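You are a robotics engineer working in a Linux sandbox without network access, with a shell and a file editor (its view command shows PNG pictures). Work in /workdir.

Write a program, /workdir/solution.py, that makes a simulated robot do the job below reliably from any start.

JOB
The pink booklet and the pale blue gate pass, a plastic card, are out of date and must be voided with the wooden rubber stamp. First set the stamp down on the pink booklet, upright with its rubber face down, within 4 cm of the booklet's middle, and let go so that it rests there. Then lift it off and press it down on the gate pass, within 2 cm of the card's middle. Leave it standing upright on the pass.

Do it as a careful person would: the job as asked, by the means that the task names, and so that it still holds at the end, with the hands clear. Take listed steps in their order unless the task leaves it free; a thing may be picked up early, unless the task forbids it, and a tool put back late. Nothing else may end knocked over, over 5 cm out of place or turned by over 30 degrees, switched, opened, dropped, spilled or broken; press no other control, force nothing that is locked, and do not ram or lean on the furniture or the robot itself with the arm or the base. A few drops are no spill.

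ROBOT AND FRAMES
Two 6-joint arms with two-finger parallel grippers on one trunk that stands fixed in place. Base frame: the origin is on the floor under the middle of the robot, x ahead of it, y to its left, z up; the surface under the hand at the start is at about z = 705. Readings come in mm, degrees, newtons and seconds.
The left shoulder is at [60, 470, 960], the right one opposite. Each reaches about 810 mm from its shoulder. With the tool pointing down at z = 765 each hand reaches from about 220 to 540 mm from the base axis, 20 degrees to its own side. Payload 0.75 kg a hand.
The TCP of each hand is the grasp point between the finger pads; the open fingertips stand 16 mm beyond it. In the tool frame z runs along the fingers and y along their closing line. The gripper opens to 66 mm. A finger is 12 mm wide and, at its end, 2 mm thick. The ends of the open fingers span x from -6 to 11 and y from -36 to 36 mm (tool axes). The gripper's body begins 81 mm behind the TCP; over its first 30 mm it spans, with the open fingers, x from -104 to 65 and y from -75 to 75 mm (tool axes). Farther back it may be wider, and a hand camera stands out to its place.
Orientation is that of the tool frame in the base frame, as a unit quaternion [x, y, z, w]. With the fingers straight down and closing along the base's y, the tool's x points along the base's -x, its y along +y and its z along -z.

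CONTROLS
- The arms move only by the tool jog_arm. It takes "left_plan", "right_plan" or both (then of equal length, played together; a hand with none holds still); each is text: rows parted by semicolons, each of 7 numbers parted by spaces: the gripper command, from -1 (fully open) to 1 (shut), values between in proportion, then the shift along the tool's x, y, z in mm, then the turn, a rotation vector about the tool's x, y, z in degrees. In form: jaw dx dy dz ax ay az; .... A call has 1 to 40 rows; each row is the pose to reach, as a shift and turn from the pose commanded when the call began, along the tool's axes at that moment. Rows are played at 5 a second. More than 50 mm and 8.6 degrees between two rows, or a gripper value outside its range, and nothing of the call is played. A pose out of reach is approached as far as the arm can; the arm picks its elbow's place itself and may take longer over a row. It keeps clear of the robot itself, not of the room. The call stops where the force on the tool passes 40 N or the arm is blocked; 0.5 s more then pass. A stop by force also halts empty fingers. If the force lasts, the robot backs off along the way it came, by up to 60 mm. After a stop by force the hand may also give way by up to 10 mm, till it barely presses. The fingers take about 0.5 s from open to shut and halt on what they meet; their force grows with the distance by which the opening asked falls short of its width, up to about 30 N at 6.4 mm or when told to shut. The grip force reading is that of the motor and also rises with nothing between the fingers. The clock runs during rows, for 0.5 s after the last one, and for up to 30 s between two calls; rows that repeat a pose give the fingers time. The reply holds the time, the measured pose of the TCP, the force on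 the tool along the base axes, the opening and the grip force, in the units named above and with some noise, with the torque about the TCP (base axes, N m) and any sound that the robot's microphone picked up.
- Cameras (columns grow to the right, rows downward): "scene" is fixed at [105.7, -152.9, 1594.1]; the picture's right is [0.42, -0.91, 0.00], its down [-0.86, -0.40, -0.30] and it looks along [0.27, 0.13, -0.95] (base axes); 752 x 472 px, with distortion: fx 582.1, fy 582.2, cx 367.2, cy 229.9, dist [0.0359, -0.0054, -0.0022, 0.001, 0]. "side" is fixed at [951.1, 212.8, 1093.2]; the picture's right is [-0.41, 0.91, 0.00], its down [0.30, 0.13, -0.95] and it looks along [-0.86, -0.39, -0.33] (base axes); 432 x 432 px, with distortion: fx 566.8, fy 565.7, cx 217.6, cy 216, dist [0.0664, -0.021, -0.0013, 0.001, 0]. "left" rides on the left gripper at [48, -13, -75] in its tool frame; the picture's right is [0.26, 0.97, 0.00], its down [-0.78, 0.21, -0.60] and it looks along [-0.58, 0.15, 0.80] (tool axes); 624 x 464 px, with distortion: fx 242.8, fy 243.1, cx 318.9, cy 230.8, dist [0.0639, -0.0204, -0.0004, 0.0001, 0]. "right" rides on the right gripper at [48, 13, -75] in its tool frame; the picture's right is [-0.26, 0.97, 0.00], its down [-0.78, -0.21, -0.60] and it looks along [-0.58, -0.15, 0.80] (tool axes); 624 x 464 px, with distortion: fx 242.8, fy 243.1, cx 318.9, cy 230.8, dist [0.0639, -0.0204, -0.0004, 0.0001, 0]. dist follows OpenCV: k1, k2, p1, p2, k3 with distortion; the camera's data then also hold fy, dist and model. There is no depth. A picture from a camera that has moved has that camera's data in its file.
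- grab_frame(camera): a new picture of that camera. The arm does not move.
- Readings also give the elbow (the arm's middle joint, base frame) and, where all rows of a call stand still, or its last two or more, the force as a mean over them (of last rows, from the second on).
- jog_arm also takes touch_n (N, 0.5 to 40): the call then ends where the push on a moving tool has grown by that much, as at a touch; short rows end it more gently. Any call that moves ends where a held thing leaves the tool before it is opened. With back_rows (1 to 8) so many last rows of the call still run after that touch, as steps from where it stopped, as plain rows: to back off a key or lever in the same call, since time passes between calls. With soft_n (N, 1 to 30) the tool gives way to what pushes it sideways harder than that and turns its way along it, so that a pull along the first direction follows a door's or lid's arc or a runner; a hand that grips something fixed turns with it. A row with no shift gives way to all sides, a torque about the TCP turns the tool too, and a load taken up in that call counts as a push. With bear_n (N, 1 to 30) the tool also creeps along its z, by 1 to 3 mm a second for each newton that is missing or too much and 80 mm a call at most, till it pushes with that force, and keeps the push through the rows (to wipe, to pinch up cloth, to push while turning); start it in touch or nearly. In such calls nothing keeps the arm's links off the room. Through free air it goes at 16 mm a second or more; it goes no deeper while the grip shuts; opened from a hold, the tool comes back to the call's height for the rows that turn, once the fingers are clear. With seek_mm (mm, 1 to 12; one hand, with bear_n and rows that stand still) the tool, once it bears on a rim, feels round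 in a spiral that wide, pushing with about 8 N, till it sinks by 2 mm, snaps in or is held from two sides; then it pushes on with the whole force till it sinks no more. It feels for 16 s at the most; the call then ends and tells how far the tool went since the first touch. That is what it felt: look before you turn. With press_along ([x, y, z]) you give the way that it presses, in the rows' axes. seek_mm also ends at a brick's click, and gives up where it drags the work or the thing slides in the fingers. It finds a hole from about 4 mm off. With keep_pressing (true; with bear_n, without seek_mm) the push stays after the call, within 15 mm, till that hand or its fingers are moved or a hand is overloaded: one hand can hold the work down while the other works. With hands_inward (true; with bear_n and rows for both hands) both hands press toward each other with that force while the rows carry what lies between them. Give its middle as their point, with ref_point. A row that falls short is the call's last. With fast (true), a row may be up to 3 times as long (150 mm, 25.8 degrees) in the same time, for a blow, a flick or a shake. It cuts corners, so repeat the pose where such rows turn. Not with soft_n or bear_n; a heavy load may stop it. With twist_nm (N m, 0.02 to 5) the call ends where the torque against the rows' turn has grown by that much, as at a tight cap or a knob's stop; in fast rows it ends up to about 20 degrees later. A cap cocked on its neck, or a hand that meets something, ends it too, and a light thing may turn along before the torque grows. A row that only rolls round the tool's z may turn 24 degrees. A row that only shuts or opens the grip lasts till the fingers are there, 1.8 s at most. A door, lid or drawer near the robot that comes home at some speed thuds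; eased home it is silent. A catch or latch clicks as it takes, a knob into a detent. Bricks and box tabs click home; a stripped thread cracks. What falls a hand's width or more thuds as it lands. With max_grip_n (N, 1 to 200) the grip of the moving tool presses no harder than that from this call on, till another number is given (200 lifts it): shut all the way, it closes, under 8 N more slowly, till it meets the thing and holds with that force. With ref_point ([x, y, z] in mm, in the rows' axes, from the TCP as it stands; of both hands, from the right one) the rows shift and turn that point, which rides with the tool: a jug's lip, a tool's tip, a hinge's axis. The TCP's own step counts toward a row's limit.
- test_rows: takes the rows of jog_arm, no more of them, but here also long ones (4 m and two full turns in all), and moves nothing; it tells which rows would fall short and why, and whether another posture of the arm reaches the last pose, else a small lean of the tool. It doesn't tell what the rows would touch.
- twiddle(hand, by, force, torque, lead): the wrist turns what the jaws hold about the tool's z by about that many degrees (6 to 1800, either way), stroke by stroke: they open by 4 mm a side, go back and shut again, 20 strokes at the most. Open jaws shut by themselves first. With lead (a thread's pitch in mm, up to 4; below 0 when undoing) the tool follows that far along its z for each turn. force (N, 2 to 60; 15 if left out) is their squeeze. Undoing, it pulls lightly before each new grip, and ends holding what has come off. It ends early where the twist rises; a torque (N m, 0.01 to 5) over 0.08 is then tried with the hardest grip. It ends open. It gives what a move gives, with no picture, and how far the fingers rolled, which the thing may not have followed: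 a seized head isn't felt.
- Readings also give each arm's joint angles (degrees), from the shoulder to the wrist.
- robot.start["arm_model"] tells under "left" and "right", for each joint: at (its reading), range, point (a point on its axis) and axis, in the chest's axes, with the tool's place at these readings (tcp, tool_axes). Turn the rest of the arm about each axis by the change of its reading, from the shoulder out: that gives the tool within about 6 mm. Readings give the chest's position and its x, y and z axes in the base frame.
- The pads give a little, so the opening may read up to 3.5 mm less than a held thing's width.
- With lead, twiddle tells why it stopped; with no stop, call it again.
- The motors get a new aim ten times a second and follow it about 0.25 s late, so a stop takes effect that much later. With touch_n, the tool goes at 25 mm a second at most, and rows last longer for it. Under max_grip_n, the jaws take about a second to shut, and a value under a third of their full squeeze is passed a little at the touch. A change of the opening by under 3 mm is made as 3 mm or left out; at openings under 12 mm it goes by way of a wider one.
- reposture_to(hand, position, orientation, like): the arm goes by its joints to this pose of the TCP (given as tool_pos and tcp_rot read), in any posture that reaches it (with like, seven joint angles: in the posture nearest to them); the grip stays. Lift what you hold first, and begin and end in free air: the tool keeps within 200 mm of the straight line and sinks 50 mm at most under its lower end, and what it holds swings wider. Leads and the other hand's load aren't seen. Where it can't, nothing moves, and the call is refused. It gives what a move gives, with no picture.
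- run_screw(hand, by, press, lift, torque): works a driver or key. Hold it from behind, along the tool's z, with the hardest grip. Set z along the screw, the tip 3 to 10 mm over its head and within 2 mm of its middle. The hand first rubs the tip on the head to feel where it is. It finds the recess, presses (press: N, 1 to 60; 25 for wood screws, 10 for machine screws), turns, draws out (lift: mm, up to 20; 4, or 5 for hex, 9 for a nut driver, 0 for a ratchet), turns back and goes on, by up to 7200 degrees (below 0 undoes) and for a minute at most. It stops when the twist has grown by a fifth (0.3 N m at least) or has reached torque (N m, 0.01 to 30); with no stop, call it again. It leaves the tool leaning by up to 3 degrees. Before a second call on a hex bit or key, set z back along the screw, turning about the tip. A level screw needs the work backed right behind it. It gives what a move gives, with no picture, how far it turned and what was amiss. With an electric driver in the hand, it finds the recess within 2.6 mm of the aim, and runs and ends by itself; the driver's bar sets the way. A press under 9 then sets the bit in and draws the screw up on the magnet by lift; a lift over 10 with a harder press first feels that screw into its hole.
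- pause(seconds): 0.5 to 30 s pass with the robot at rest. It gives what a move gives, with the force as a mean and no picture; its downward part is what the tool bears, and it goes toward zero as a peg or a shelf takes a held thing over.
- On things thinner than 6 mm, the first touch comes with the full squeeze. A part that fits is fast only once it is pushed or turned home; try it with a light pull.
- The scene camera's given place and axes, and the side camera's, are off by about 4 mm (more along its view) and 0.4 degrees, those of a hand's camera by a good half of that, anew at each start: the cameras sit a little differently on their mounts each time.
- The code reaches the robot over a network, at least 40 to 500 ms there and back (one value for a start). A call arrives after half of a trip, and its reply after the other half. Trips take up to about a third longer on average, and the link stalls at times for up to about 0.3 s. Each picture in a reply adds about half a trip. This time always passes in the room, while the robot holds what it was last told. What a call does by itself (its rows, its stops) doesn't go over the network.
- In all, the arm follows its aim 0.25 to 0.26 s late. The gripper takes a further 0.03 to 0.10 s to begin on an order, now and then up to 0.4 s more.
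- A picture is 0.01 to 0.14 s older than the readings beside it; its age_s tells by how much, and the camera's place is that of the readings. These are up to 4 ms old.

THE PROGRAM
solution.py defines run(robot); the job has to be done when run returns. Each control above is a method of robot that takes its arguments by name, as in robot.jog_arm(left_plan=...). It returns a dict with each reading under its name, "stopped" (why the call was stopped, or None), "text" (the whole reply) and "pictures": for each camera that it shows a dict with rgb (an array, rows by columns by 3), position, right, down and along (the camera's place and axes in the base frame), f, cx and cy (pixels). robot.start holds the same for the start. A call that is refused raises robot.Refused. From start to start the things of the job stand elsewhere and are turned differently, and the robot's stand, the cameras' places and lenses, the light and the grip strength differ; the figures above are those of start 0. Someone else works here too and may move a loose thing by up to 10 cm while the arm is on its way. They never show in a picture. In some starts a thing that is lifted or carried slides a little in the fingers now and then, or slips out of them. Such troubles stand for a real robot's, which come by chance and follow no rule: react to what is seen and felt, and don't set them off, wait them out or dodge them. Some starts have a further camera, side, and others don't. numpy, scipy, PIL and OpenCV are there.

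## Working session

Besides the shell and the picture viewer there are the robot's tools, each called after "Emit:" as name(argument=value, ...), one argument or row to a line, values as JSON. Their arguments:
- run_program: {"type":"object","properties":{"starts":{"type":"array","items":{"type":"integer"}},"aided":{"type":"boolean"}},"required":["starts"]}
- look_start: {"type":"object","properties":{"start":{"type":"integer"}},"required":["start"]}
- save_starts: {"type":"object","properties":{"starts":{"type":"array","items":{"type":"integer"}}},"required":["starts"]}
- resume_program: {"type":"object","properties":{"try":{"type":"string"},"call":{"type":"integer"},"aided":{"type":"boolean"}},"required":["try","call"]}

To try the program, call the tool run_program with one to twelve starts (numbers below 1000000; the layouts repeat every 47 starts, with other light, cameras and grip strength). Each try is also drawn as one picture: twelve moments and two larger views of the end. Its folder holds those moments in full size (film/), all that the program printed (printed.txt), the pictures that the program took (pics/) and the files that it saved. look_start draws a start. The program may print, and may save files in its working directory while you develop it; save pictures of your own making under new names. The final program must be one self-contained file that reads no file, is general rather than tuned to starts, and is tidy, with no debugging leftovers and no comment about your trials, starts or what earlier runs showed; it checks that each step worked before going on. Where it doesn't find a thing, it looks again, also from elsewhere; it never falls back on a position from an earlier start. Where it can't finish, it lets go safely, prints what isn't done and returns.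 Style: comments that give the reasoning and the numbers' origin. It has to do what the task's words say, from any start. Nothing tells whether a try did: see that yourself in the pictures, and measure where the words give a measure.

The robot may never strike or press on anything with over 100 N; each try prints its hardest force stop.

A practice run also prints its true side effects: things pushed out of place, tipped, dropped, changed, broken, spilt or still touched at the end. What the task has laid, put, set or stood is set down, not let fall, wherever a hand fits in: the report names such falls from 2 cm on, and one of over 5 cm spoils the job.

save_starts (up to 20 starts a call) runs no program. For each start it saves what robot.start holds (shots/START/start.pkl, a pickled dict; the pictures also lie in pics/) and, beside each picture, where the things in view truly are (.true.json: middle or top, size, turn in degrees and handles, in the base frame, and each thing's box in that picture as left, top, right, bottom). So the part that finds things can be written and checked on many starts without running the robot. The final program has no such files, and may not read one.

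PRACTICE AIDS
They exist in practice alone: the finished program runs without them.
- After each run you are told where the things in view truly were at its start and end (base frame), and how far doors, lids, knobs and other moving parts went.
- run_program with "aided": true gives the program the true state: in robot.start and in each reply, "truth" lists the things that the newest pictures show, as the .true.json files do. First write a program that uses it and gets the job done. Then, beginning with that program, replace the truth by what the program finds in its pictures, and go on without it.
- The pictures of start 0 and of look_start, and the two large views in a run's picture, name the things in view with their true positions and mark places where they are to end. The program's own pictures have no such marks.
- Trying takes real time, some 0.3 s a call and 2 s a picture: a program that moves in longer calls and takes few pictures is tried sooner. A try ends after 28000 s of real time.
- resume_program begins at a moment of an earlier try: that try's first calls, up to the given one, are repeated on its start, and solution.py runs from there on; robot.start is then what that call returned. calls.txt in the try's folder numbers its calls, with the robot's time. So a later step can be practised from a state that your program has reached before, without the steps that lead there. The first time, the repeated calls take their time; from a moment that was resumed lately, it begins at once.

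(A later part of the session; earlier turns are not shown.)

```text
truly, at the start (base frame, mm): rubber stamp middle [295.0, -8.0, 744.0], turned -90.0 degrees; pink booklet middle [388.0, 134.0, 756.0], turned -138.0 degrees; expired gate pass middle [407.0, -188.0, 706.0], turned -61.0 degrees; sketch book middle [418.0, 312.0, 883.0], turned -91.0 degrees; garden catalogue middle [425.0, 326.0, 868.0], turned -91.0 degrees; rural architecture book middle [424.0, 340.0, 860.0], turned -91.0 degrees; stove catalogue middle [428.0, 353.0, 858.0], turned -91.0 degrees; bin bag roll middle [282.0, 248.0, 738.0], turned -93.0 degrees; ironwork catalogue middle [431.0, 364.0, 855.0], turned -91.0 degrees; roof light catalogue middle [433.0, 376.0, 853.0], turned -91.0 degrees; magazine file middle [418.0, 353.0, 862.0], turned -91.0 degrees; stair catalogue middle [426.0, 388.0, 860.0], turned -91.0 degrees; filled bin bag middle [615.0, -115.0, 781.0]; drafting machine beam middle [588.0, 158.0, 740.0], slid to 0.0 (shut -420.0, open 20.0); drawing lamp upper arm middle [733.0, 41.0, 1080.0], turned to -0.0 degrees (shut -5.0, open 35.0); drawing lamp power switch middle [700.0, 40.0, 1197.0], turned to -7.0 degrees (shut -7.0, open 7.0)
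truly, at the end (base frame, mm): rubber stamp middle [411.0, -191.0, 745.0], turned -131.0 degrees; pink booklet middle [388.0, 135.0, 756.0], turned -138.0 degrees; expired gate pass middle [407.0, -188.0, 706.0], turned -61.0 degrees; eraser middle [510.0, -435.0, 711.0], turned -20.0 degrees; drafting tape middle [530.0, -365.0, 714.0], turned -90.0 degrees; clutch pencil middle [540.0, -520.0, 710.0], turned 2.0 degrees; clutch pencil middle [540.0, -550.0, 710.0], turned -3.0 degrees; calculator clear key middle [490.0, -617.0, 722.0], slid to -0.0 (shut 0.0, open 3.0); calculator one key middle [516.0, -619.0, 722.0], slid to -0.0 (shut 0.0, open 3.0); calculator zero key middle [488.0, -643.0, 722.0], slid to -0.0 (shut 0.0, open 3.0); calculator four key middle [542.0, -621.0, 722.0], slid to -0.0 (shut 0.0, open 3.0); calculator two key middle [514.0, -645.0, 722.0], slid to -0.0 (shut 0.0, open 3.0); calculator seven key middle [568.0, -623.0, 722.0], slid to -0.0 (shut 0.0, open 3.0); stair catalogue middle [426.0, 388.0, 860.0], turned -91.0 degrees; sketch book middle [418.0, 312.0, 883.0], turned -91.0 degrees; calculator five key middle [540.0, -647.0, 722.0], slid to -0.0 (shut 0.0, open 3.0)
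truly, parts that move: drafting machine beam slides from -420 (shut) to 20 (open) mm: 0 at the start, -0.1 to 0 on the way, -0.1 at the end; drawing lamp upper arm turns from -5 (shut) to 35 (open) degrees: -0 at the start, -0 to -0 on the way, -0 at the end; drawing lamp power switch turns from -7 (shut) to 7 (open) degrees: -7 at the start, -7 to -7 on the way, -7 at the end; calculator clear key slides from 0 (shut) to 3 (open) mm: -0 at the start, -0 to -0 on the way, -0 at the end; calculator one key slides from 0 (shut) to 3 (open) mm: -0 at the start, -0 to -0 on the way, -0 at the end; calculator four key slides from 0 (shut) to 3 (open) mm: -0 at the start, -0 to -0 on the way, -0 at the end; calculator zero key slides from 0 (shut) to 3 (open) mm: -0 at the start, -0 to -0 on the way, -0 at the end; calculator two key slides from 0 (shut) to 3 (open) mm: -0 at the start, -0 to -0 on the way, -0 at the end
The stamp stands 19 mm from the middle of the booklet.
The stamp stands 3 mm from the middle of the gate pass.

start 235: the program ran to its end; ended at 127 s after 78 calls; force stops 0; side effects: none; picture: runs/031_start235/film.png
truly, at the start (base frame, mm): rubber stamp middle [300.0, -138.0, 744.0], turned -90.0 degrees; pink booklet middle [438.0, 34.0, 756.0], turned -138.0 degrees; expired gate pass middle [357.0, -235.0, 706.0], turned -140.0 degrees; sketch book middle [468.0, 212.0, 883.0], turned -91.0 degrees; garden catalogue middle [475.0, 226.0, 868.0], turned -91.0 degrees; bin bag roll middle [332.0, 148.0, 738.0], turned -93.0 degrees; rural architecture book middle [474.0, 240.0, 860.0], turned -91.0 degrees; stove catalogue middle [478.0, 253.0, 858.0], turned -91.0 degrees; ironwork catalogue middle [481.0, 264.0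, 855.0], turned -91.0 degrees; filled bin bag middle [665.0, -215.0, 781.0]; roof light catalogue middle [483.0, 276.0, 853.0], turned -91.0 degrees; stair catalogue middle [476.0, 288.0, 860.0], turned -91.0 degrees; drafting tape middle [580.0, -465.0, 714.0], turned -90.0 degrees; magazine file middle [468.0, 253.0, 862.0], turned -91.0 degrees; casement catalogue middle [481.0, 296.0, 858.0], turned -91.0 degrees; eraser middle [560.0, -535.0, 711.0], turned -20.0 degrees
truly, at the end (base frame, mm): rubber stamp middle [359.0, -240.0, 745.0], turned -113.0 degrees; pink booklet middle [439.0, 35.0, 756.0], turned -138.0 degrees; expired gate pass middle [357.0, -235.0, 706.0], turned -140.0 degrees; drafting tape middle [580.0, -465.0, 714.0], turned -90.0 degrees; eraser middle [560.0, -535.0, 711.0], turned -20.0 degrees; clutch pencil middle [590.0, -620.0, 710.0], turned 2.0 degrees; clutch pencil middle [590.0, -650.0, 710.0], turned -3.0 degrees; stair catalogue middle [476.0, 288.0, 860.0], turned -91.0 degrees; casement catalogue middle [481.0, 296.0, 858.0], turned -91.0 degrees; calculator clear key middle [540.0, -717.0, 722.0], slid to -0.0 (shut 0.0, open 3.0); filled bin bag middle [665.0, -215.0, 781.0]; calculator one key middle [566.0, -719.0, 722.0], slid to -0.0 (shut 0.0, open 3.0); roof light catalogue middle [483.0, 276.0, 853.0], turned -91.0 degrees; ironwork catalogue middle [481.0, 264.0, 855.0], turned -91.0 degrees; stove catalogue middle [478.0, 253.0, 858.0], turned -91.0 degrees; calculator zero key middle [538.0, -743.0, 722.0], slid to -0.0 (shut 0.0, open 3.0)
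truly, parts that move: folded drafting arm protractor head turns from -45 (shut) to 45 (open) degrees: -0 at the start, -0 to -0 on the way, -0 at the end; calculator clear key slides from 0 (shut) to 3 (open) mm: -0 at the start, -0 to -0 on the way, -0 at the end; calculator one key slides from 0 (shut) to 3 (open) mm: -0 at the start, -0 to -0 on the way, -0 at the end; calculator zero key slides from 0 (shut) to 3 (open) mm: -0 at the start, -0 to -0 on the way, -0 at the end; calculator four key slides from 0 (shut) to 3 (open) mm: -0 at the start, -0 to -0 on the way, -0 at the end; drafting machine beam slides from -420 (shut) to 20 (open) mm: 0 at the start, -0.1 to 0 on the way, -0 at the end
The stamp stands 11 mm from the middle of the booklet.
The stamp stands 3 mm from the middle of the gate pass.

start 236: the program ran to its end; ended at 119 s after 78 calls; force stops 0; side effects: none; picture: runs/031_start236/film.png
truly, at the start (base frame, mm): rubber stamp middle [277.0, -47.0, 744.0], turned -90.0 degrees; pink booklet middle [438.0, 84.0, 756.0], turned -138.0 degrees; expired gate pass middle [453.0, -148.0, 706.0], turned -21.0 degrees; sketch book middle [468.0, 262.0, 883.0], turned -91.0 degrees; garden catalogue middle [475.0, 276.0, 868.0], turned -91.0 degrees; rural architecture book middle [474.0, 290.0, 860.0], turned -91.0 degrees; stove catalogue middle [478.0, 303.0, 858.0], turned -91.0 degrees; ironwork catalogue middle [481.0, 314.0, 855.0], turned -91.0 degrees; roof light catalogue middle [483.0, 326.0, 853.0], turned -91.0 degrees; stair catalogue middle [476.0, 338.0, 860.0], turned -91.0 degrees; magazine file middle [468.0, 303.0, 862.0], turned -91.0 degrees; bin bag roll middle [332.0, 198.0, 738.0],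 turned -93.0 degrees; casement catalogue middle [481.0, 346.0, 858.0], turned -91.0 degrees; bin bag roll tail middle [295.0, 302.0, 710.0], its own corners [[256.0, 367.0, 705.0], [249.0, 247.0, 710.0], [334.0, 242.0, 708.0], [340.0, 362.0, 705.0]], 96% lying open; drafting machine beam middle [638.0, 108.0, 740.0], slid to 0.0 (shut -420.0, open 20.0); filled bin bag middle [665.0, -165.0, 781.0]
truly, at the end (base frame, mm): rubber stamp middle [448.0, -139.0, 745.0], turned -136.0 degrees; pink booklet middle [438.0, 85.0, 756.0], turned -138.0 degrees; expired gate pass middle [453.0, -148.0, 706.0], turned -21.0 degrees; eraser middle [560.0, -485.0, 711.0], turned -20.0 degrees; drafting tape middle [580.0, -415.0, 714.0], turned -90.0 degrees; clutch pencil middle [590.0, -570.0, 710.0], turned 2.0 degrees; clutch pencil middle [590.0, -600.0, 710.0], turned -3.0 degrees; calculator clear key middle [540.0, -667.0, 722.0], slid to -0.0 (shut 0.0, open 3.0); calculator one key middle [566.0, -669.0, 722.0], slid to -0.0 (shut 0.0, open 3.0); stair catalogue middle [476.0, 338.0, 860.0], turned -91.0 degrees; casement catalogue middle [481.0, 346.0, 858.0], turned -91.0 degrees; calculator four key middle [592.0, -671.0, 722.0], slid to -0.0 (shut 0.0, open 3.0); sketch book middle [468.0, 262.0, 883.0], turned -91.0 degrees; roof light catalogue middle [483.0, 326.0, 853.0], turned -91.0 degrees; ironwork catalogue middle [481.0, 314.0, 855.0], turned -91.0 degrees; stove catalogue middle [478.0, 303.0, 858.0], turned -91.0 degrees
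truly, parts that move: drafting machine beam slides from -420 (shut) to 20 (open) mm: 0 at the start, -0.1 to 0 on the way, -0.1 at the end; calculator clear key slides from 0 (shut) to 3 (open) mm: -0 at the start, -0 to -0 on the way, -0 at the end; calculator one key slides from 0 (shut) to 3 (open) mm: -0 at the start, -0 to -0 on the way, -0 at the end; calculator zero key slides from 0 (shut) to 3 (open) mm: -0 at the start, -0 to -0 on the way, -0 at the end; calculator two key slides from 0 (shut) to 3 (open) mm: -0 at the start, -0 to -0 on the way, -0 at the end; calculator four key slides from 0 (shut) to 3 (open) mm: -0 at the start, -0 to -0 on the way, -0 at the end; folded drafting arm protractor head turns from -45 (shut) to 45 (open) degrees: -0 at the start, -0 to -0 on the way, -0 at the end
The stamp stands 13 mm from the middle of the booklet.
The stamp stands 9 mm from the middle of the gate pass.

start 237: the program ran to its end; ended at 118 s after 76 calls; force stops 0; side effects: none; picture: runs/031_start237/film.png
truly, at the start (base frame, mm): rubber stamp middle [411.0, -104.0, 744.0], turned -90.0 degrees; pink booklet middle [488.0, 84.0, 756.0], turned -138.0 degrees; expired gate pass middle [500.0, -70.0, 706.0], turned -145.0 degrees; sketch book middle [518.0, 262.0, 883.0], turned -91.0 degrees; rural architecture book middle [524.0, 290.0, 860.0], turned -91.0 degrees; bin bag roll middle [382.0, 198.0, 738.0], turned -93.0 degrees; stove catalogue middle [528.0, 303.0, 858.0], turned -91.0 degrees; ironwork catalogue middle [531.0, 314.0, 855.0], turned -91.0 degrees; roof light catalogue middle [533.0, 326.0, 853.0], turned -91.0 degrees; stair catalogue middle [526.0, 338.0, 860.0], turned -91.0 degrees;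 magazine file middle [518.0, 303.0, 862.0], turned -91.0 degrees; bin bag roll tail middle [345.0, 302.0, 710.0], its own corners [[306.0, 367.0, 705.0], [299.0, 247.0, 710.0], [384.0, 242.0, 708.0], [390.0, 362.0, 705.0]], 96% lying open; drafting machine beam middle [688.0, 108.0, 740.0], slid to 0.0 (shut -420.0, open 20.0); filled bin bag middle [715.0, -165.0, 781.0]
truly, at the end (base frame, mm): rubber stamp middle [500.0, -69.0, 745.0], turned -95.0 degrees; pink booklet middle [488.0, 88.0, 756.0], turned -138.0 degrees; expired gate pass middle [500.0, -70.0, 706.0], turned -145.0 degrees; eraser middle [610.0, -485.0, 711.0], turned -20.0 degrees; drafting tape middle [630.0, -415.0, 714.0], turned -90.0 degrees; clutch pencil middle [640.0, -570.0, 710.0], turned 2.0 degrees; clutch pencil middle [640.0, -600.0, 710.0], turned -3.0 degrees; calculator clear key middle [590.0, -667.0, 722.0], slid to -0.0 (shut 0.0, open 3.0); stair catalogue middle [526.0, 338.0, 860.0], turned -91.0 degrees; calculator one key middle [616.0, -669.0, 722.0], slid to -0.0 (shut 0.0, open 3.0); calculator zero key middle [588.0, -693.0, 722.0], slid to -0.0 (shut 0.0, open 3.0); sketch book middle [518.0, 262.0, 883.0], turned -91.0 degrees; roof light catalogue middle [533.0, 326.0, 853.0], turned -91.0 degrees; ironwork catalogue middle [531.0, 314.0, 855.0], turned -91.0 degrees; stove catalogue middle [528.0, 303.0, 858.0], turned -91.0 degrees; rural architecture book middle [524.0, 290.0, 860.0], turned -91.0 degrees
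truly, parts that move: drafting machine beam slides from -420 (shut) to 20 (open) mm: 0 at the start, -0.1 to 0 on the way, -0.1 at the end; drawing lamp upper arm turns from -5 (shut) to 35 (open) degrees: -0 at the start, -0 to -0 on the way, -0 at the end; calculator clear key slides from 0 (shut) to 3 (open) mm: -0 at the start, -0 to -0 on the way, -0 at the end; calculator one key slides from 0 (shut) to 3 (open) mm: -0 at the start, -0 to -0 on the way, -0 at the end; calculator zero key slides from 0 (shut) to 3 (open) mm: -0 at the start, -0 to -0 on the way, -0 at the end
The stamp stands 22 mm from the middle of the booklet.
The stamp stands 2 mm from the middle of the gate pass.

start 238: the program ran to its end; ended at 112 s after 71 calls; force stops 0; side effects: none; picture: runs/031_start238/film.png
truly, at the start (base frame, mm): rubber stamp middle [376.0, -192.0, 744.0], turned -90.0 degrees; pink booklet middle [388.0, 34.0, 756.0], turned -138.0 degrees; expired gate pass middle [309.0, -215.0, 706.0], turned 1.0 degrees; sketch book middle [418.0, 212.0, 883.0], turned -91.0 degrees; drafting tape middle [530.0, -465.0, 714.0], turned -90.0 degrees; eraser middle [510.0, -535.0, 711.0], turned -20.0 degrees; bin bag roll middle [282.0, 148.0, 738.0], turned -93.0 degrees; stair catalogue middle [426.0, 288.0, 860.0], turned -91.0 degrees; magazine file middle [418.0, 253.0, 862.0], turned -91.0 degrees; clutch pencil middle [540.0, -620.0, 710.0], turned 2.0 degrees; filled bin bag middle [615.0, -215.0, 781.0]; clutch pencil middle [540.0, -650.0, 710.0], turned -3.0 degrees; calculator clear key middle [490.0, -717.0, 722.0], slid to -0.0 (shut 0.0, open 3.0); bin bag roll tail middle [245.0, 252.0, 710.0], its own corners [[205.0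, 317.0, 705.0], [199.0, 197.0, 710.0], [284.0, 192.0, 708.0], [290.0, 312.0, 705.0]], 96% lying open; calculator one key middle [516.0, -719.0, 722.0], slid to -0.0 (shut 0.0, open 3.0); drafting machine beam middle [588.0, 58.0, 740.0], slid to 0.0 (shut -420.0, open 20.0)
truly, at the end (base frame, mm): rubber stamp middle [307.0, -215.0, 745.0], turned -61.0 degrees; pink booklet middle [388.0, 36.0, 756.0], turned -138.0 degrees; expired gate pass middle [309.0, -215.0, 706.0], turned 1.0 degrees; drafting tape middle [530.0, -465.0, 714.0], turned -90.0 degrees; eraser middle [510.0, -535.0, 711.0], turned -20.0 degrees; clutch pencil middle [540.0, -620.0, 710.0], turned 2.0 degrees; clutch pencil middle [540.0, -650.0, 710.0], turned -3.0 degrees; filled bin bag middle [615.0, -215.0, 781.0]; stair catalogue middle [426.0, 288.0, 860.0], turned -91.0 degrees; sketch book middle [418.0, 212.0, 883.0], turned -91.0 degrees; calculator seven key middle [568.0, -723.0, 722.0], slid to -0.0 (shut 0.0, open 3.0); technical pen middle [665.0, -660.0, 711.0], turned -82.0 degrees; scale ruler middle [730.0, -580.0, 716.0], turned -86.0 degrees; magazine file middle [418.0, 253.0, 862.0], turned -91.0 degrees; desk calculator middle [550.0, -760.0, 713.0], turned -94.0 degrees; folded drafting arm protractor head middle [432.0, 565.0, 766.0], turned to -0.0 degrees (shut -45.0, open 45.0)
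truly, parts that move: calculator clear key slides from 0 (shut) to 3 (open) mm: -0 at the start, -0 to -0 on the way, -0 at the end; calculator one key slides from 0 (shut) to 3 (open) mm: -0 at the start, -0 to -0 on the way, -0 at the end; drafting machine beam slides from -420 (shut) to 20 (open) mm: 0 at the start, -0.1 to 0 on the way, -0 at the end; folded drafting arm protractor head turns from -45 (shut) to 45 (open) degrees: -0 at the start, -0 to -0 on the way, -0 at the end; calculator four key slides from 0 (shut) to 3 (open) mm: -0 at the start, -0 to -0 on the way, -0 at the end; calculator zero key slides from 0 (shut) to 3 (open) mm: -0 at the start, -0 to -0 on the way, -0 at the end; calculator two key slides from 0 (shut) to 3 (open) mm: -0 at the start, -0 to -0 on the way, -0 at the end; calculator five key slides from 0 (shut) to 3 (open) mm: -0 at the start, -0 to -0 on the way, -0 at the end
The stamp stands 18 mm from the middle of the booklet.
The stamp stands 3 mm from the middle of the gate pass.

start 239: the program ran to its end; ended at 104 s after 81 calls; force stops 0; side effects: none; picture: runs/031_start239/film.png
truly, at the start (base frame, mm): rubber stamp middle [491.0, -59.0, 744.0], turned -90.0 degrees; pink booklet middle [488.0, 84.0, 756.0], turned -138.0 degrees; expired gate pass middle [446.0, -195.0, 706.0], turned -117.0 degrees; sketch book middle [518.0, 263.0, 883.0], turned -91.0 degrees; bin bag roll middle [382.0, 198.0, 738.0], turned -93.0 degrees; rural architecture book middle [524.0, 290.0, 860.0], turned -91.0 degrees; stove catalogue middle [528.0, 303.0, 858.0], turned -91.0 degrees; ironwork catalogue middle [531.0, 314.0, 855.0], turned -91.0 degrees; stair catalogue middle [526.0, 338.0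, 860.0], turned -91.0 degrees; roof light catalogue middle [533.0, 326.0, 853.0], turned -91.0 degrees; magazine file middle [518.0, 303.0, 862.0], turned -91.0 degrees; casement catalogue middle [531.0, 346.0, 858.0], turned -91.0 degrees; bin bag roll tail middle [345.0, 302.0, 710.0], its own corners [[305.0, 367.0, 705.0], [299.0, 247.0, 710.0], [384.0, 242.0, 708.0], [390.0, 362.0, 705.0]], 96% lying open; filled bin bag middle [715.0, -165.0, 781.0]; drafting tape middle [630.0, -415.0, 714.0], turned -90.0 degrees; eraser middle [610.0, -485.0, 711.0], turned -20.0 degrees
truly, at the end (base frame, mm): rubber stamp middle [441.0, -192.0, 745.0], turned -97.0 degrees; pink booklet middle [489.0, 85.0, 756.0], turned -138.0 degrees; expired gate pass middle [446.0, -195.0, 706.0], turned -117.0 degrees; eraser middle [610.0, -485.0, 711.0], turned -20.0 degrees; drafting tape middle [630.0, -415.0, 714.0], turned -90.0 degrees; clutch pencil middle [640.0, -570.0, 710.0], turned 2.0 degrees; clutch pencil middle [640.0, -600.0, 710.0], turned -3.0 degrees; calculator clear key middle [590.0, -667.0, 722.0], slid to -0.0 (shut 0.0, open 3.0); calculator one key middle [616.0, -669.0, 722.0], slid to -0.0 (shut 0.0, open 3.0); calculator zero key middle [588.0, -693.0, 722.0], slid to -0.0 (shut 0.0, open 3.0); calculator four key middle [642.0, -671.0, 722.0], slid to -0.0 (shut 0.0, open 3.0); calculator two key middle [614.0, -695.0, 722.0], slid to -0.0 (shut 0.0, open 3.0); stair catalogue middle [526.0, 338.0, 860.0], turned -91.0 degrees; calculator equals key middle [586.0, -719.0, 722.0], slid to -0.0 (shut 0.0, open 3.0); casement catalogue middle [531.0, 346.0, 858.0], turned -91.0 degrees; sketch book middle [518.0, 263.0, 883.0], turned -91.0 degrees
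truly, parts that move: calculator four key slides from 0 (shut) to 3 (open) mm: -0 at the start, -0 to -0 on the way, -0 at the end; calculator five key slides from 0 (shut) to 3 (open) mm: -0 at the start, -0 to -0 on the way, -0 at the end; calculator seven key slides from 0 (shut) to 3 (open) mm: -0 at the start, -0 to -0 on the way, -0 at the end; calculator clear key slides from 0 (shut) to 3 (open) mm: -0 at the start, -0 to -0 on the way, -0 at the end; calculator one key slides from 0 (shut) to 3 (open) mm: -0 at the start, -0 to -0 on the way, -0 at the end; drafting machine beam slides from -420 (shut) to 20 (open) mm: 0 at the start, 0 to 0 on the way, -0 at the end; drawing lamp upper arm turns from -5 (shut) to 35 (open) degrees: -0 at the start, -0 to -0 on the way, -0 at the end; calculator zero key slides from 0 (shut) to 3 (open) mm: -0 at the start, -0 to -0 on the way, -0 at the end
The stamp stands 22 mm from the middle of the booklet.
The stamp stands 6 mm from the middle of the gate pass.

start 240: the program ran to its end; ended at 126 s after 76 calls; force stops 0; side effects: none; picture: runs/031_start240/film.png
truly, at the start (base frame, mm): rubber stamp middle [431.0, -111.0, 744.0], turned -90.0 degrees; pink booklet middle [488.0, 34.0, 756.0], turned -138.0 degrees; expired gate pass middle [494.0, -266.0, 706.0], turned -148.0 degrees; sketch book middle [518.0, 213.0, 883.0], turned -91.0 degrees; bin bag roll middle [382.0, 148.0, 738.0], turned -93.0 degrees; rural architecture book middle [524.0, 240.0, 860.0], turned -91.0 degrees; filled bin bag middle [715.0, -215.0, 781.0]; drafting tape middle [630.0, -465.0, 714.0], turned -90.0 degrees; ironwork catalogue middle [531.0, 264.0, 855.0], turned -91.0 degrees; stair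 catalogue middle [526.0, 288.0, 860.0], turned -91.0 degrees; roof light catalogue middle [533.0, 276.0, 853.0], turned -91.0 degrees; magazine file middle [518.0, 253.0, 862.0], turned -91.0 degrees; bin bag roll tail middle [345.0, 252.0, 710.0], its own corners [[305.0, 317.0, 705.0], [299.0, 197.0, 710.0], [384.0, 192.0, 708.0], [390.0, 312.0, 705.0]], 96% lying open; eraser middle [610.0, -535.0, 711.0], turned -20.0 degrees
truly, at the end (base frame, mm): rubber stamp middle [494.0, -261.0, 745.0], turned -108.0 degrees; pink booklet middle [489.0, 37.0, 756.0], turned -138.0 degrees; expired gate pass middle [494.0, -266.0, 706.0], turned -148.0 degrees; drafting tape middle [630.0, -465.0, 714.0], turned -90.0 degrees; eraser middle [610.0, -535.0, 711.0], turned -20.0 degrees; clutch pencil middle [640.0, -620.0, 710.0], turned 2.0 degrees; clutch pencil middle [640.0, -650.0, 710.0], turned -3.0 degrees; stair catalogue middle [526.0, 288.0, 860.0], turned -91.0 degrees; calculator clear key middle [590.0, -717.0, 722.0], slid to -0.0 (shut 0.0, open 3.0); roof light catalogue middle [533.0, 276.0, 853.0], turned -91.0 degrees; filled bin bag middle [715.0, -215.0, 781.0]; calculator one key middle [616.0, -719.0, 722.0], slid to -0.0 (shut 0.0, open 3.0); ironwork catalogue middle [531.0, 264.0, 855.0], turned -91.0 degrees; sketch book middle [518.0, 213.0, 883.0], turned -91.0 degrees; rural architecture book middle [524.0, 240.0, 860.0], turned -91.0 degrees; calculator zero key middle [588.0, -743.0, 722.0], slid to -0.0 (shut 0.0, open 3.0)
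truly, parts that move: folded drafting arm protractor head turns from -45 (shut) to 45 (open) degrees: -0 at the start, -0 to -0 on the way, -0 at the end; calculator clear key slides from 0 (shut) to 3 (open) mm: -0 at the start, -0 to -0 on the way, -0 at the end; calculator one key slides from 0 (shut) to 3 (open) mm: -0 at the start, -0 to -0 on the way, -0 at the end; calculator zero key slides from 0 (shut) to 3 (open) mm: -0 at the start, -0 to -0 on the way, -0 at the end; drafting machine beam slides from -420 (shut) to 20 (open) mm: 0 at the start, -0.1 to 0 on the way, 0 at the end; drawing lamp upper arm turns from -5 (shut) to 35 (open) degrees: -0 at the start, -0 to -0 on the way, -0 at the end
The stamp stands 22 mm from the middle of the booklet.
The stamp stands 4 mm from the middle of the gate pass.

start 241: the program ran to its end; ended at 107 s after 75 calls; force stops 0; side effects: none; picture: runs/031_start241/film.png
truly, at the start (base frame, mm): rubber stamp middle [491.0, -112.0, 744.0], turned -90.0 degrees; pink booklet middle [438.0, 84.0, 756.0], turned -138.0 degrees; expired gate pass middle [328.0, -60.0, 706.0], turned -179.0 degrees; sketch book middle [468.0, 262.0, 883.0], turned -91.0 degrees; rural architecture book middle [474.0, 290.0, 860.0], turned -91.0 degrees; bin bag roll middle [332.0, 198.0, 738.0], turned -93.0 degrees; stove catalogue middle [478.0, 303.0, 858.0], turned -91.0 degrees; ironwork catalogue middle [481.0, 314.0, 855.0], turned -91.0 degrees; roof light catalogue middle [483.0, 326.0, 853.0], turned -91.0 degrees; stair catalogue middle [476.0, 338.0, 860.0], turned -91.0 degrees; magazine file middle [468.0, 303.0, 862.0], turned -91.0 degrees; filled bin bag middle [665.0, -165.0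, 781.0]; casement catalogue middle [481.0, 346.0, 858.0], turned -91.0 degrees; bin bag roll tail middle [295.0, 302.0, 710.0], its own corners [[256.0, 367.0, 705.0], [249.0, 247.0, 710.0], [334.0, 242.0, 708.0], [340.0, 362.0, 705.0]], 96% lying open; drafting machine beam middle [638.0, 108.0, 740.0], slid to 0.0 (shut -420.0, open 20.0); drafting tape middle [580.0, -415.0, 714.0], turned -90.0 degrees
truly, at the end (base frame, mm): rubber stamp middle [331.0, -58.0, 745.0], turned -61.0 degrees; pink booklet middle [437.0, 88.0, 756.0], turned -138.0 degrees; expired gate pass middle [328.0, -60.0, 706.0], turned -179.0 degrees; eraser middle [560.0, -485.0, 711.0], turned -20.0 degrees; drafting tape middle [580.0, -415.0, 714.0], turned -90.0 degrees; clutch pencil middle [590.0, -570.0, 710.0], turned 2.0 degrees; clutch pencil middle [590.0, -600.0, 710.0], turned -3.0 degrees; calculator clear key middle [540.0, -667.0, 722.0], slid to -0.0 (shut 0.0, open 3.0); calculator one key middle [566.0, -669.0, 722.0], slid to -0.0 (shut 0.0, open 3.0); stair catalogue middle [476.0, 338.0, 860.0], turned -91.0 degrees; casement catalogue middle [481.0, 346.0, 858.0], turned -91.0 degrees; calculator zero key middle [538.0, -693.0, 722.0], slid to -0.0 (shut 0.0, open 3.0); calculator four key middle [592.0, -671.0, 722.0], slid to -0.0 (shut 0.0, open 3.0); sketch book middle [468.0, 262.0, 883.0], turned -91.0 degrees; roof light catalogue middle [483.0, 326.0, 853.0], turned -91.0 degrees; ironwork catalogue middle [481.0, 314.0, 855.0], turned -91.0 degrees
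truly, parts that move: drafting machine beam slides from -420 (shut) to 20 (open) mm: 0 at the start, -0.1 to 0 on the way, -0 at the end; folded drafting arm protractor head turns from -45 (shut) to 45 (open) degrees: -0 at the start, -0 to -0 on the way, -0 at the end; calculator clear key slides from 0 (shut) to 3 (open) mm: -0 at the start, -0 to -0 on the way, -0 at the end; calculator zero key slides from 0 (shut) to 3 (open) mm: -0 at the start, -0 to -0 on the way, -0 at the end; drawing lamp upper arm turns from -5 (shut) to 35 (open) degrees: -0 at the start, -0 to -0 on the way, -0 at the end; calculator one key slides from 0 (shut) to 3 (open) mm: -0 at the start, -0 to -0 on the way, -0 at the end; calculator four key slides from 0 (shut) to 3 (open) mm: -0 at the start, -0 to -0 on the way, -0 at the end
The stamp stands 18 mm from the middle of the booklet.
The stamp stands 4 mm from the middle of the gate pass.

start 242: the program ran to its end; ended at 101 s after 76 calls; force stops 0; side effects: none; picture: runs/031_start242/film.png
truly, at the start (base frame, mm): rubber stamp middle [379.0, -79.0, 744.0], turned -90.0 degrees; pink booklet middle [438.0, 84.0, 756.0], turned -138.0 degrees; expired gate pass middle [461.0, -53.0, 706.0], turned 47.0 degrees; sketch book middle [468.0, 262.0, 883.0], turned -91.0 degrees; rural architecture book middle [474.0, 290.0, 860.0], turned -91.0 degrees; bin bag roll middle [332.0, 198.0, 738.0], turned -93.0 degrees; stove catalogue middle [478.0, 303.0, 858.0], turned -91.0 degrees; ironwork catalogue middle [481.0, 314.0, 855.0], turned -91.0 degrees; roof light catalogue middle [483.0, 326.0, 853.0], turned -91.0 degrees; stair catalogue middle [476.0, 338.0, 860.0], turned -91.0 degrees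; magazine file middle [468.0, 303.0, 862.0], turned -91.0 degrees; casement catalogue middle [481.0, 346.0, 858.0], turned -91.0 degrees; bin bag roll tail middle [295.0, 302.0, 710.0], its own corners [[256.0, 367.0, 705.0], [249.0, 247.0, 710.0], [334.0, 242.0, 708.0], [340.0, 362.0, 705.0]], 96% lying open; drafting machine beam middle [638.0, 108.0, 740.0], slid to 0.0 (shut -420.0, open 20.0); filled bin bag middle [665.0, -165.0, 781.0]
truly, at the end (base frame, mm): rubber stamp middle [461.0, -50.0, 745.0], turned -94.0 degrees; pink booklet middle [439.0, 85.0, 756.0], turned -138.0 degrees; expired gate pass middle [461.0, -53.0, 706.0], turned 47.0 degrees; eraser middle [560.0, -485.0, 711.0], turned -20.0 degrees; drafting tape middle [580.0, -415.0, 714.0], turned -90.0 degrees; clutch pencil middle [590.0, -570.0, 710.0], turned 2.0 degrees; clutch pencil middle [590.0, -600.0, 710.0], turned -3.0 degrees; calculator clear key middle [540.0, -667.0, 722.0], slid to -0.0 (shut 0.0, open 3.0); calculator one key middle [566.0, -669.0, 722.0], slid to -0.0 (shut 0.0, open 3.0); calculator zero key middle [538.0, -693.0, 722.0], slid to -0.0 (shut 0.0, open 3.0); stair catalogue middle [476.0, 338.0, 860.0], turned -91.0 degrees; calculator four key middle [592.0, -671.0, 722.0], slid to -0.0 (shut 0.0, open 3.0); casement catalogue middle [481.0, 346.0, 858.0], turned -91.0 degrees; calculator two key middle [564.0, -695.0, 722.0], slid to -0.0 (shut 0.0, open 3.0); sketch book middle [468.0, 262.0, 883.0], turned -91.0 degrees; roof light catalogue middle [483.0, 326.0, 853.0], turned -91.0 degrees
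truly, parts that move: drafting machine beam slides from -420 (shut) to 20 (open) mm: 0 at the start, -0.1 to 0.1 on the way, 0.1 at the end; folded drafting arm protractor head turns from -45 (shut) to 45 (open) degrees: -0 at the start, -0 to -0 on the way, -0 at the end; calculator clear key slides from 0 (shut) to 3 (open) mm: -0 at the start, -0 to -0 on the way, -0 at the end; calculator zero key slides from 0 (shut) to 3 (open) mm: -0 at the start, -0 to -0 on the way, -0 at the end; calculator two key slides from 0 (shut) to 3 (open) mm: -0 at the start, -0 to -0 on the way, -0 at the end; calculator equals key slides from 0 (shut) to 3 (open) mm: -0 at the start, -0 to -0 on the way, -0 at the end; drawing lamp upper arm turns from -5 (shut) to 35 (open) degrees: -0 at the start, -0 to -0 on the way, -0 at the end; calculator one key slides from 0 (shut) to 3 (open) mm: -0 at the start, -0 to -0 on the way, -0 at the end
The stamp stands 17 mm from the middle of the booklet.
The stamp stands 3 mm from the middle of the gate pass.
```

```bash
cd /workdir && cmp solution.py dev/final_v3.py && echo same && wc -l solution.py && python3 -m py_compile solution.py && echo compiles; grep -nE "open\(|pickle|truth|imwrite|\.save\(|np\.load|json" solution.py; ls runs | tail -15; ls runs/031_start242; cat runs/031_start242/printed.txt
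```

```text
same
993 solution.py
compiles
030_start229
030_start230
030_start231
031_start220
031_start232
031_start233
031_start234
031_start235
031_start236
031_start237
031_start238
031_start239
031_start240
031_start241
031_start242
calls.txt
film
film.png
pics
printed.txt
solution.py
The stamp stands 17 mm from the middle of the booklet.
The stamp stands 3 mm from the middle of the gate pass.
```

View /workdir/runs/031_start242/film.png

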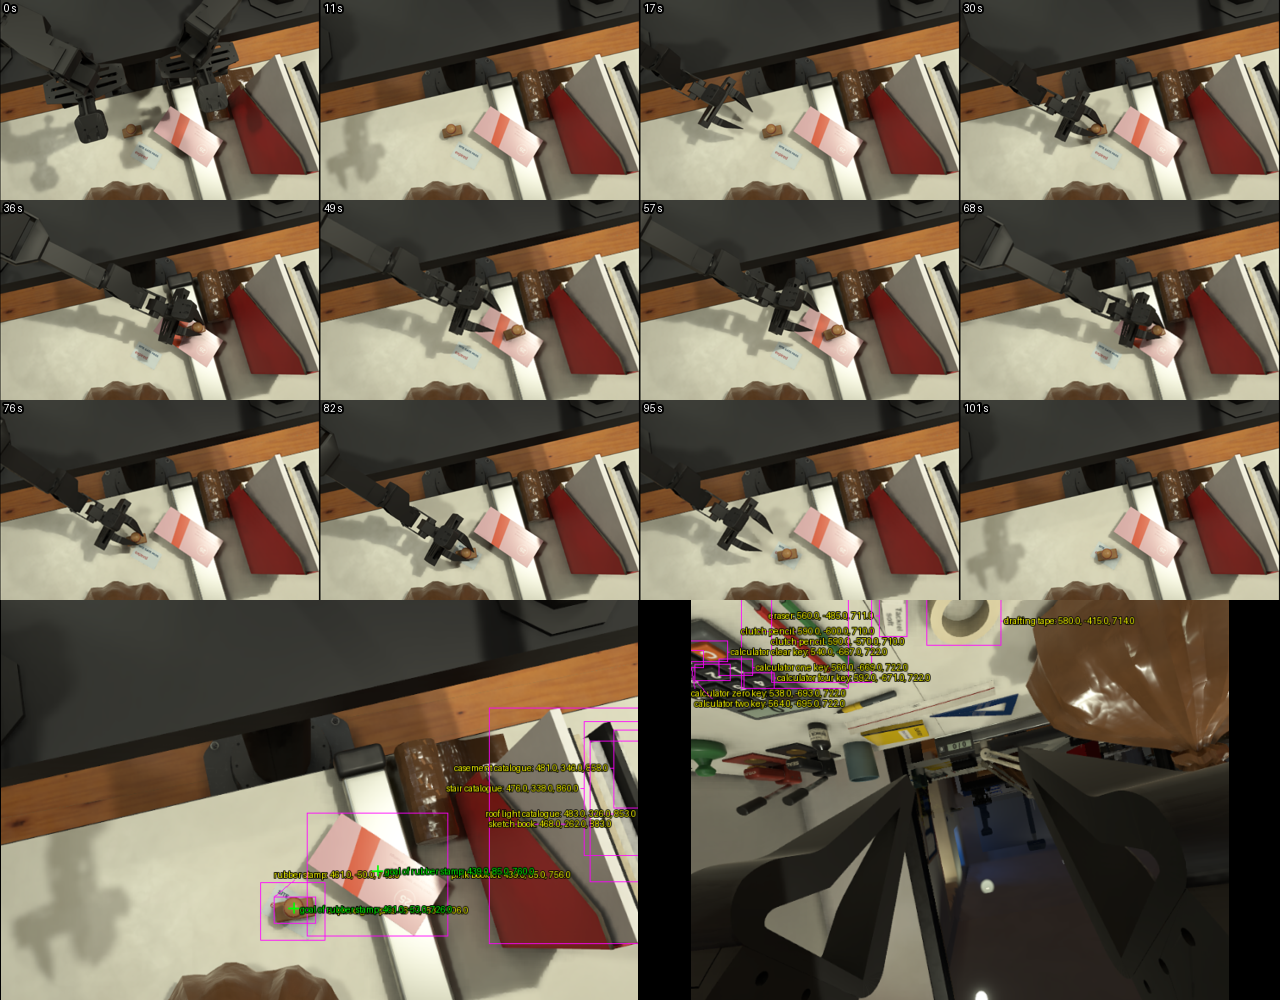

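```bash
cd /workdir && for d in runs/031_*; do cmp -s $d/solution.py solution.py && s=same || s=DIFF; echo "$d $s: $(tr '\n' ' ' < $d/printed.txt)"; done
```

```text
runs/031_start220 same: The stamp stands 14 mm from the middle of the booklet. The stamp stands 1 mm from the middle of the gate pass. 
runs/031_start232 same: The stamp stands 17 mm from the middle of the booklet. The stamp stands 2 mm from the middle of the gate pass. 
runs/031_start233 same: The stamp stands 20 mm from the middle of the booklet. The stamp stands 5 mm from the middle of the gate pass. 
runs/031_start234 same: The stamp stands 19 mm from the middle of the booklet. The stamp stands 3 mm from the middle of the gate pass. 
runs/031_start235 same: The stamp stands 11 mm from the middle of the booklet. The stamp stands 3 mm from the middle of the gate pass. 
runs/031_start236 same: The stamp stands 13 mm from the middle of the booklet. The stamp stands 9 mm from the middle of the gate pass. 
runs/031_start237 same: The stamp stands 22 mm from the middle of the booklet. The stamp stands 2 mm from the middle of the gate pass. 
runs/031_start238 same: The stamp stands 18 mm from the middle of the booklet. The stamp stands 3 mm from the middle of the gate pass. 
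runs/031_start239 same: The stamp stands 22 mm from the middle of the booklet. The stamp stands 6 mm from the middle of the gate pass. 
runs/031_start240 same: The stamp stands 22 mm from the middle of the booklet. The stamp stands 4 mm from the middle of the gate pass. 
runs/031_start241 same: The stamp stands 18 mm from the middle of the booklet. The stamp stands 4 mm from the middle of the gate pass. 
runs/031_start242 same: The stamp stands 17 mm from the middle of the booklet. The stamp stands 3 mm from the middle of the gate pass. 
```

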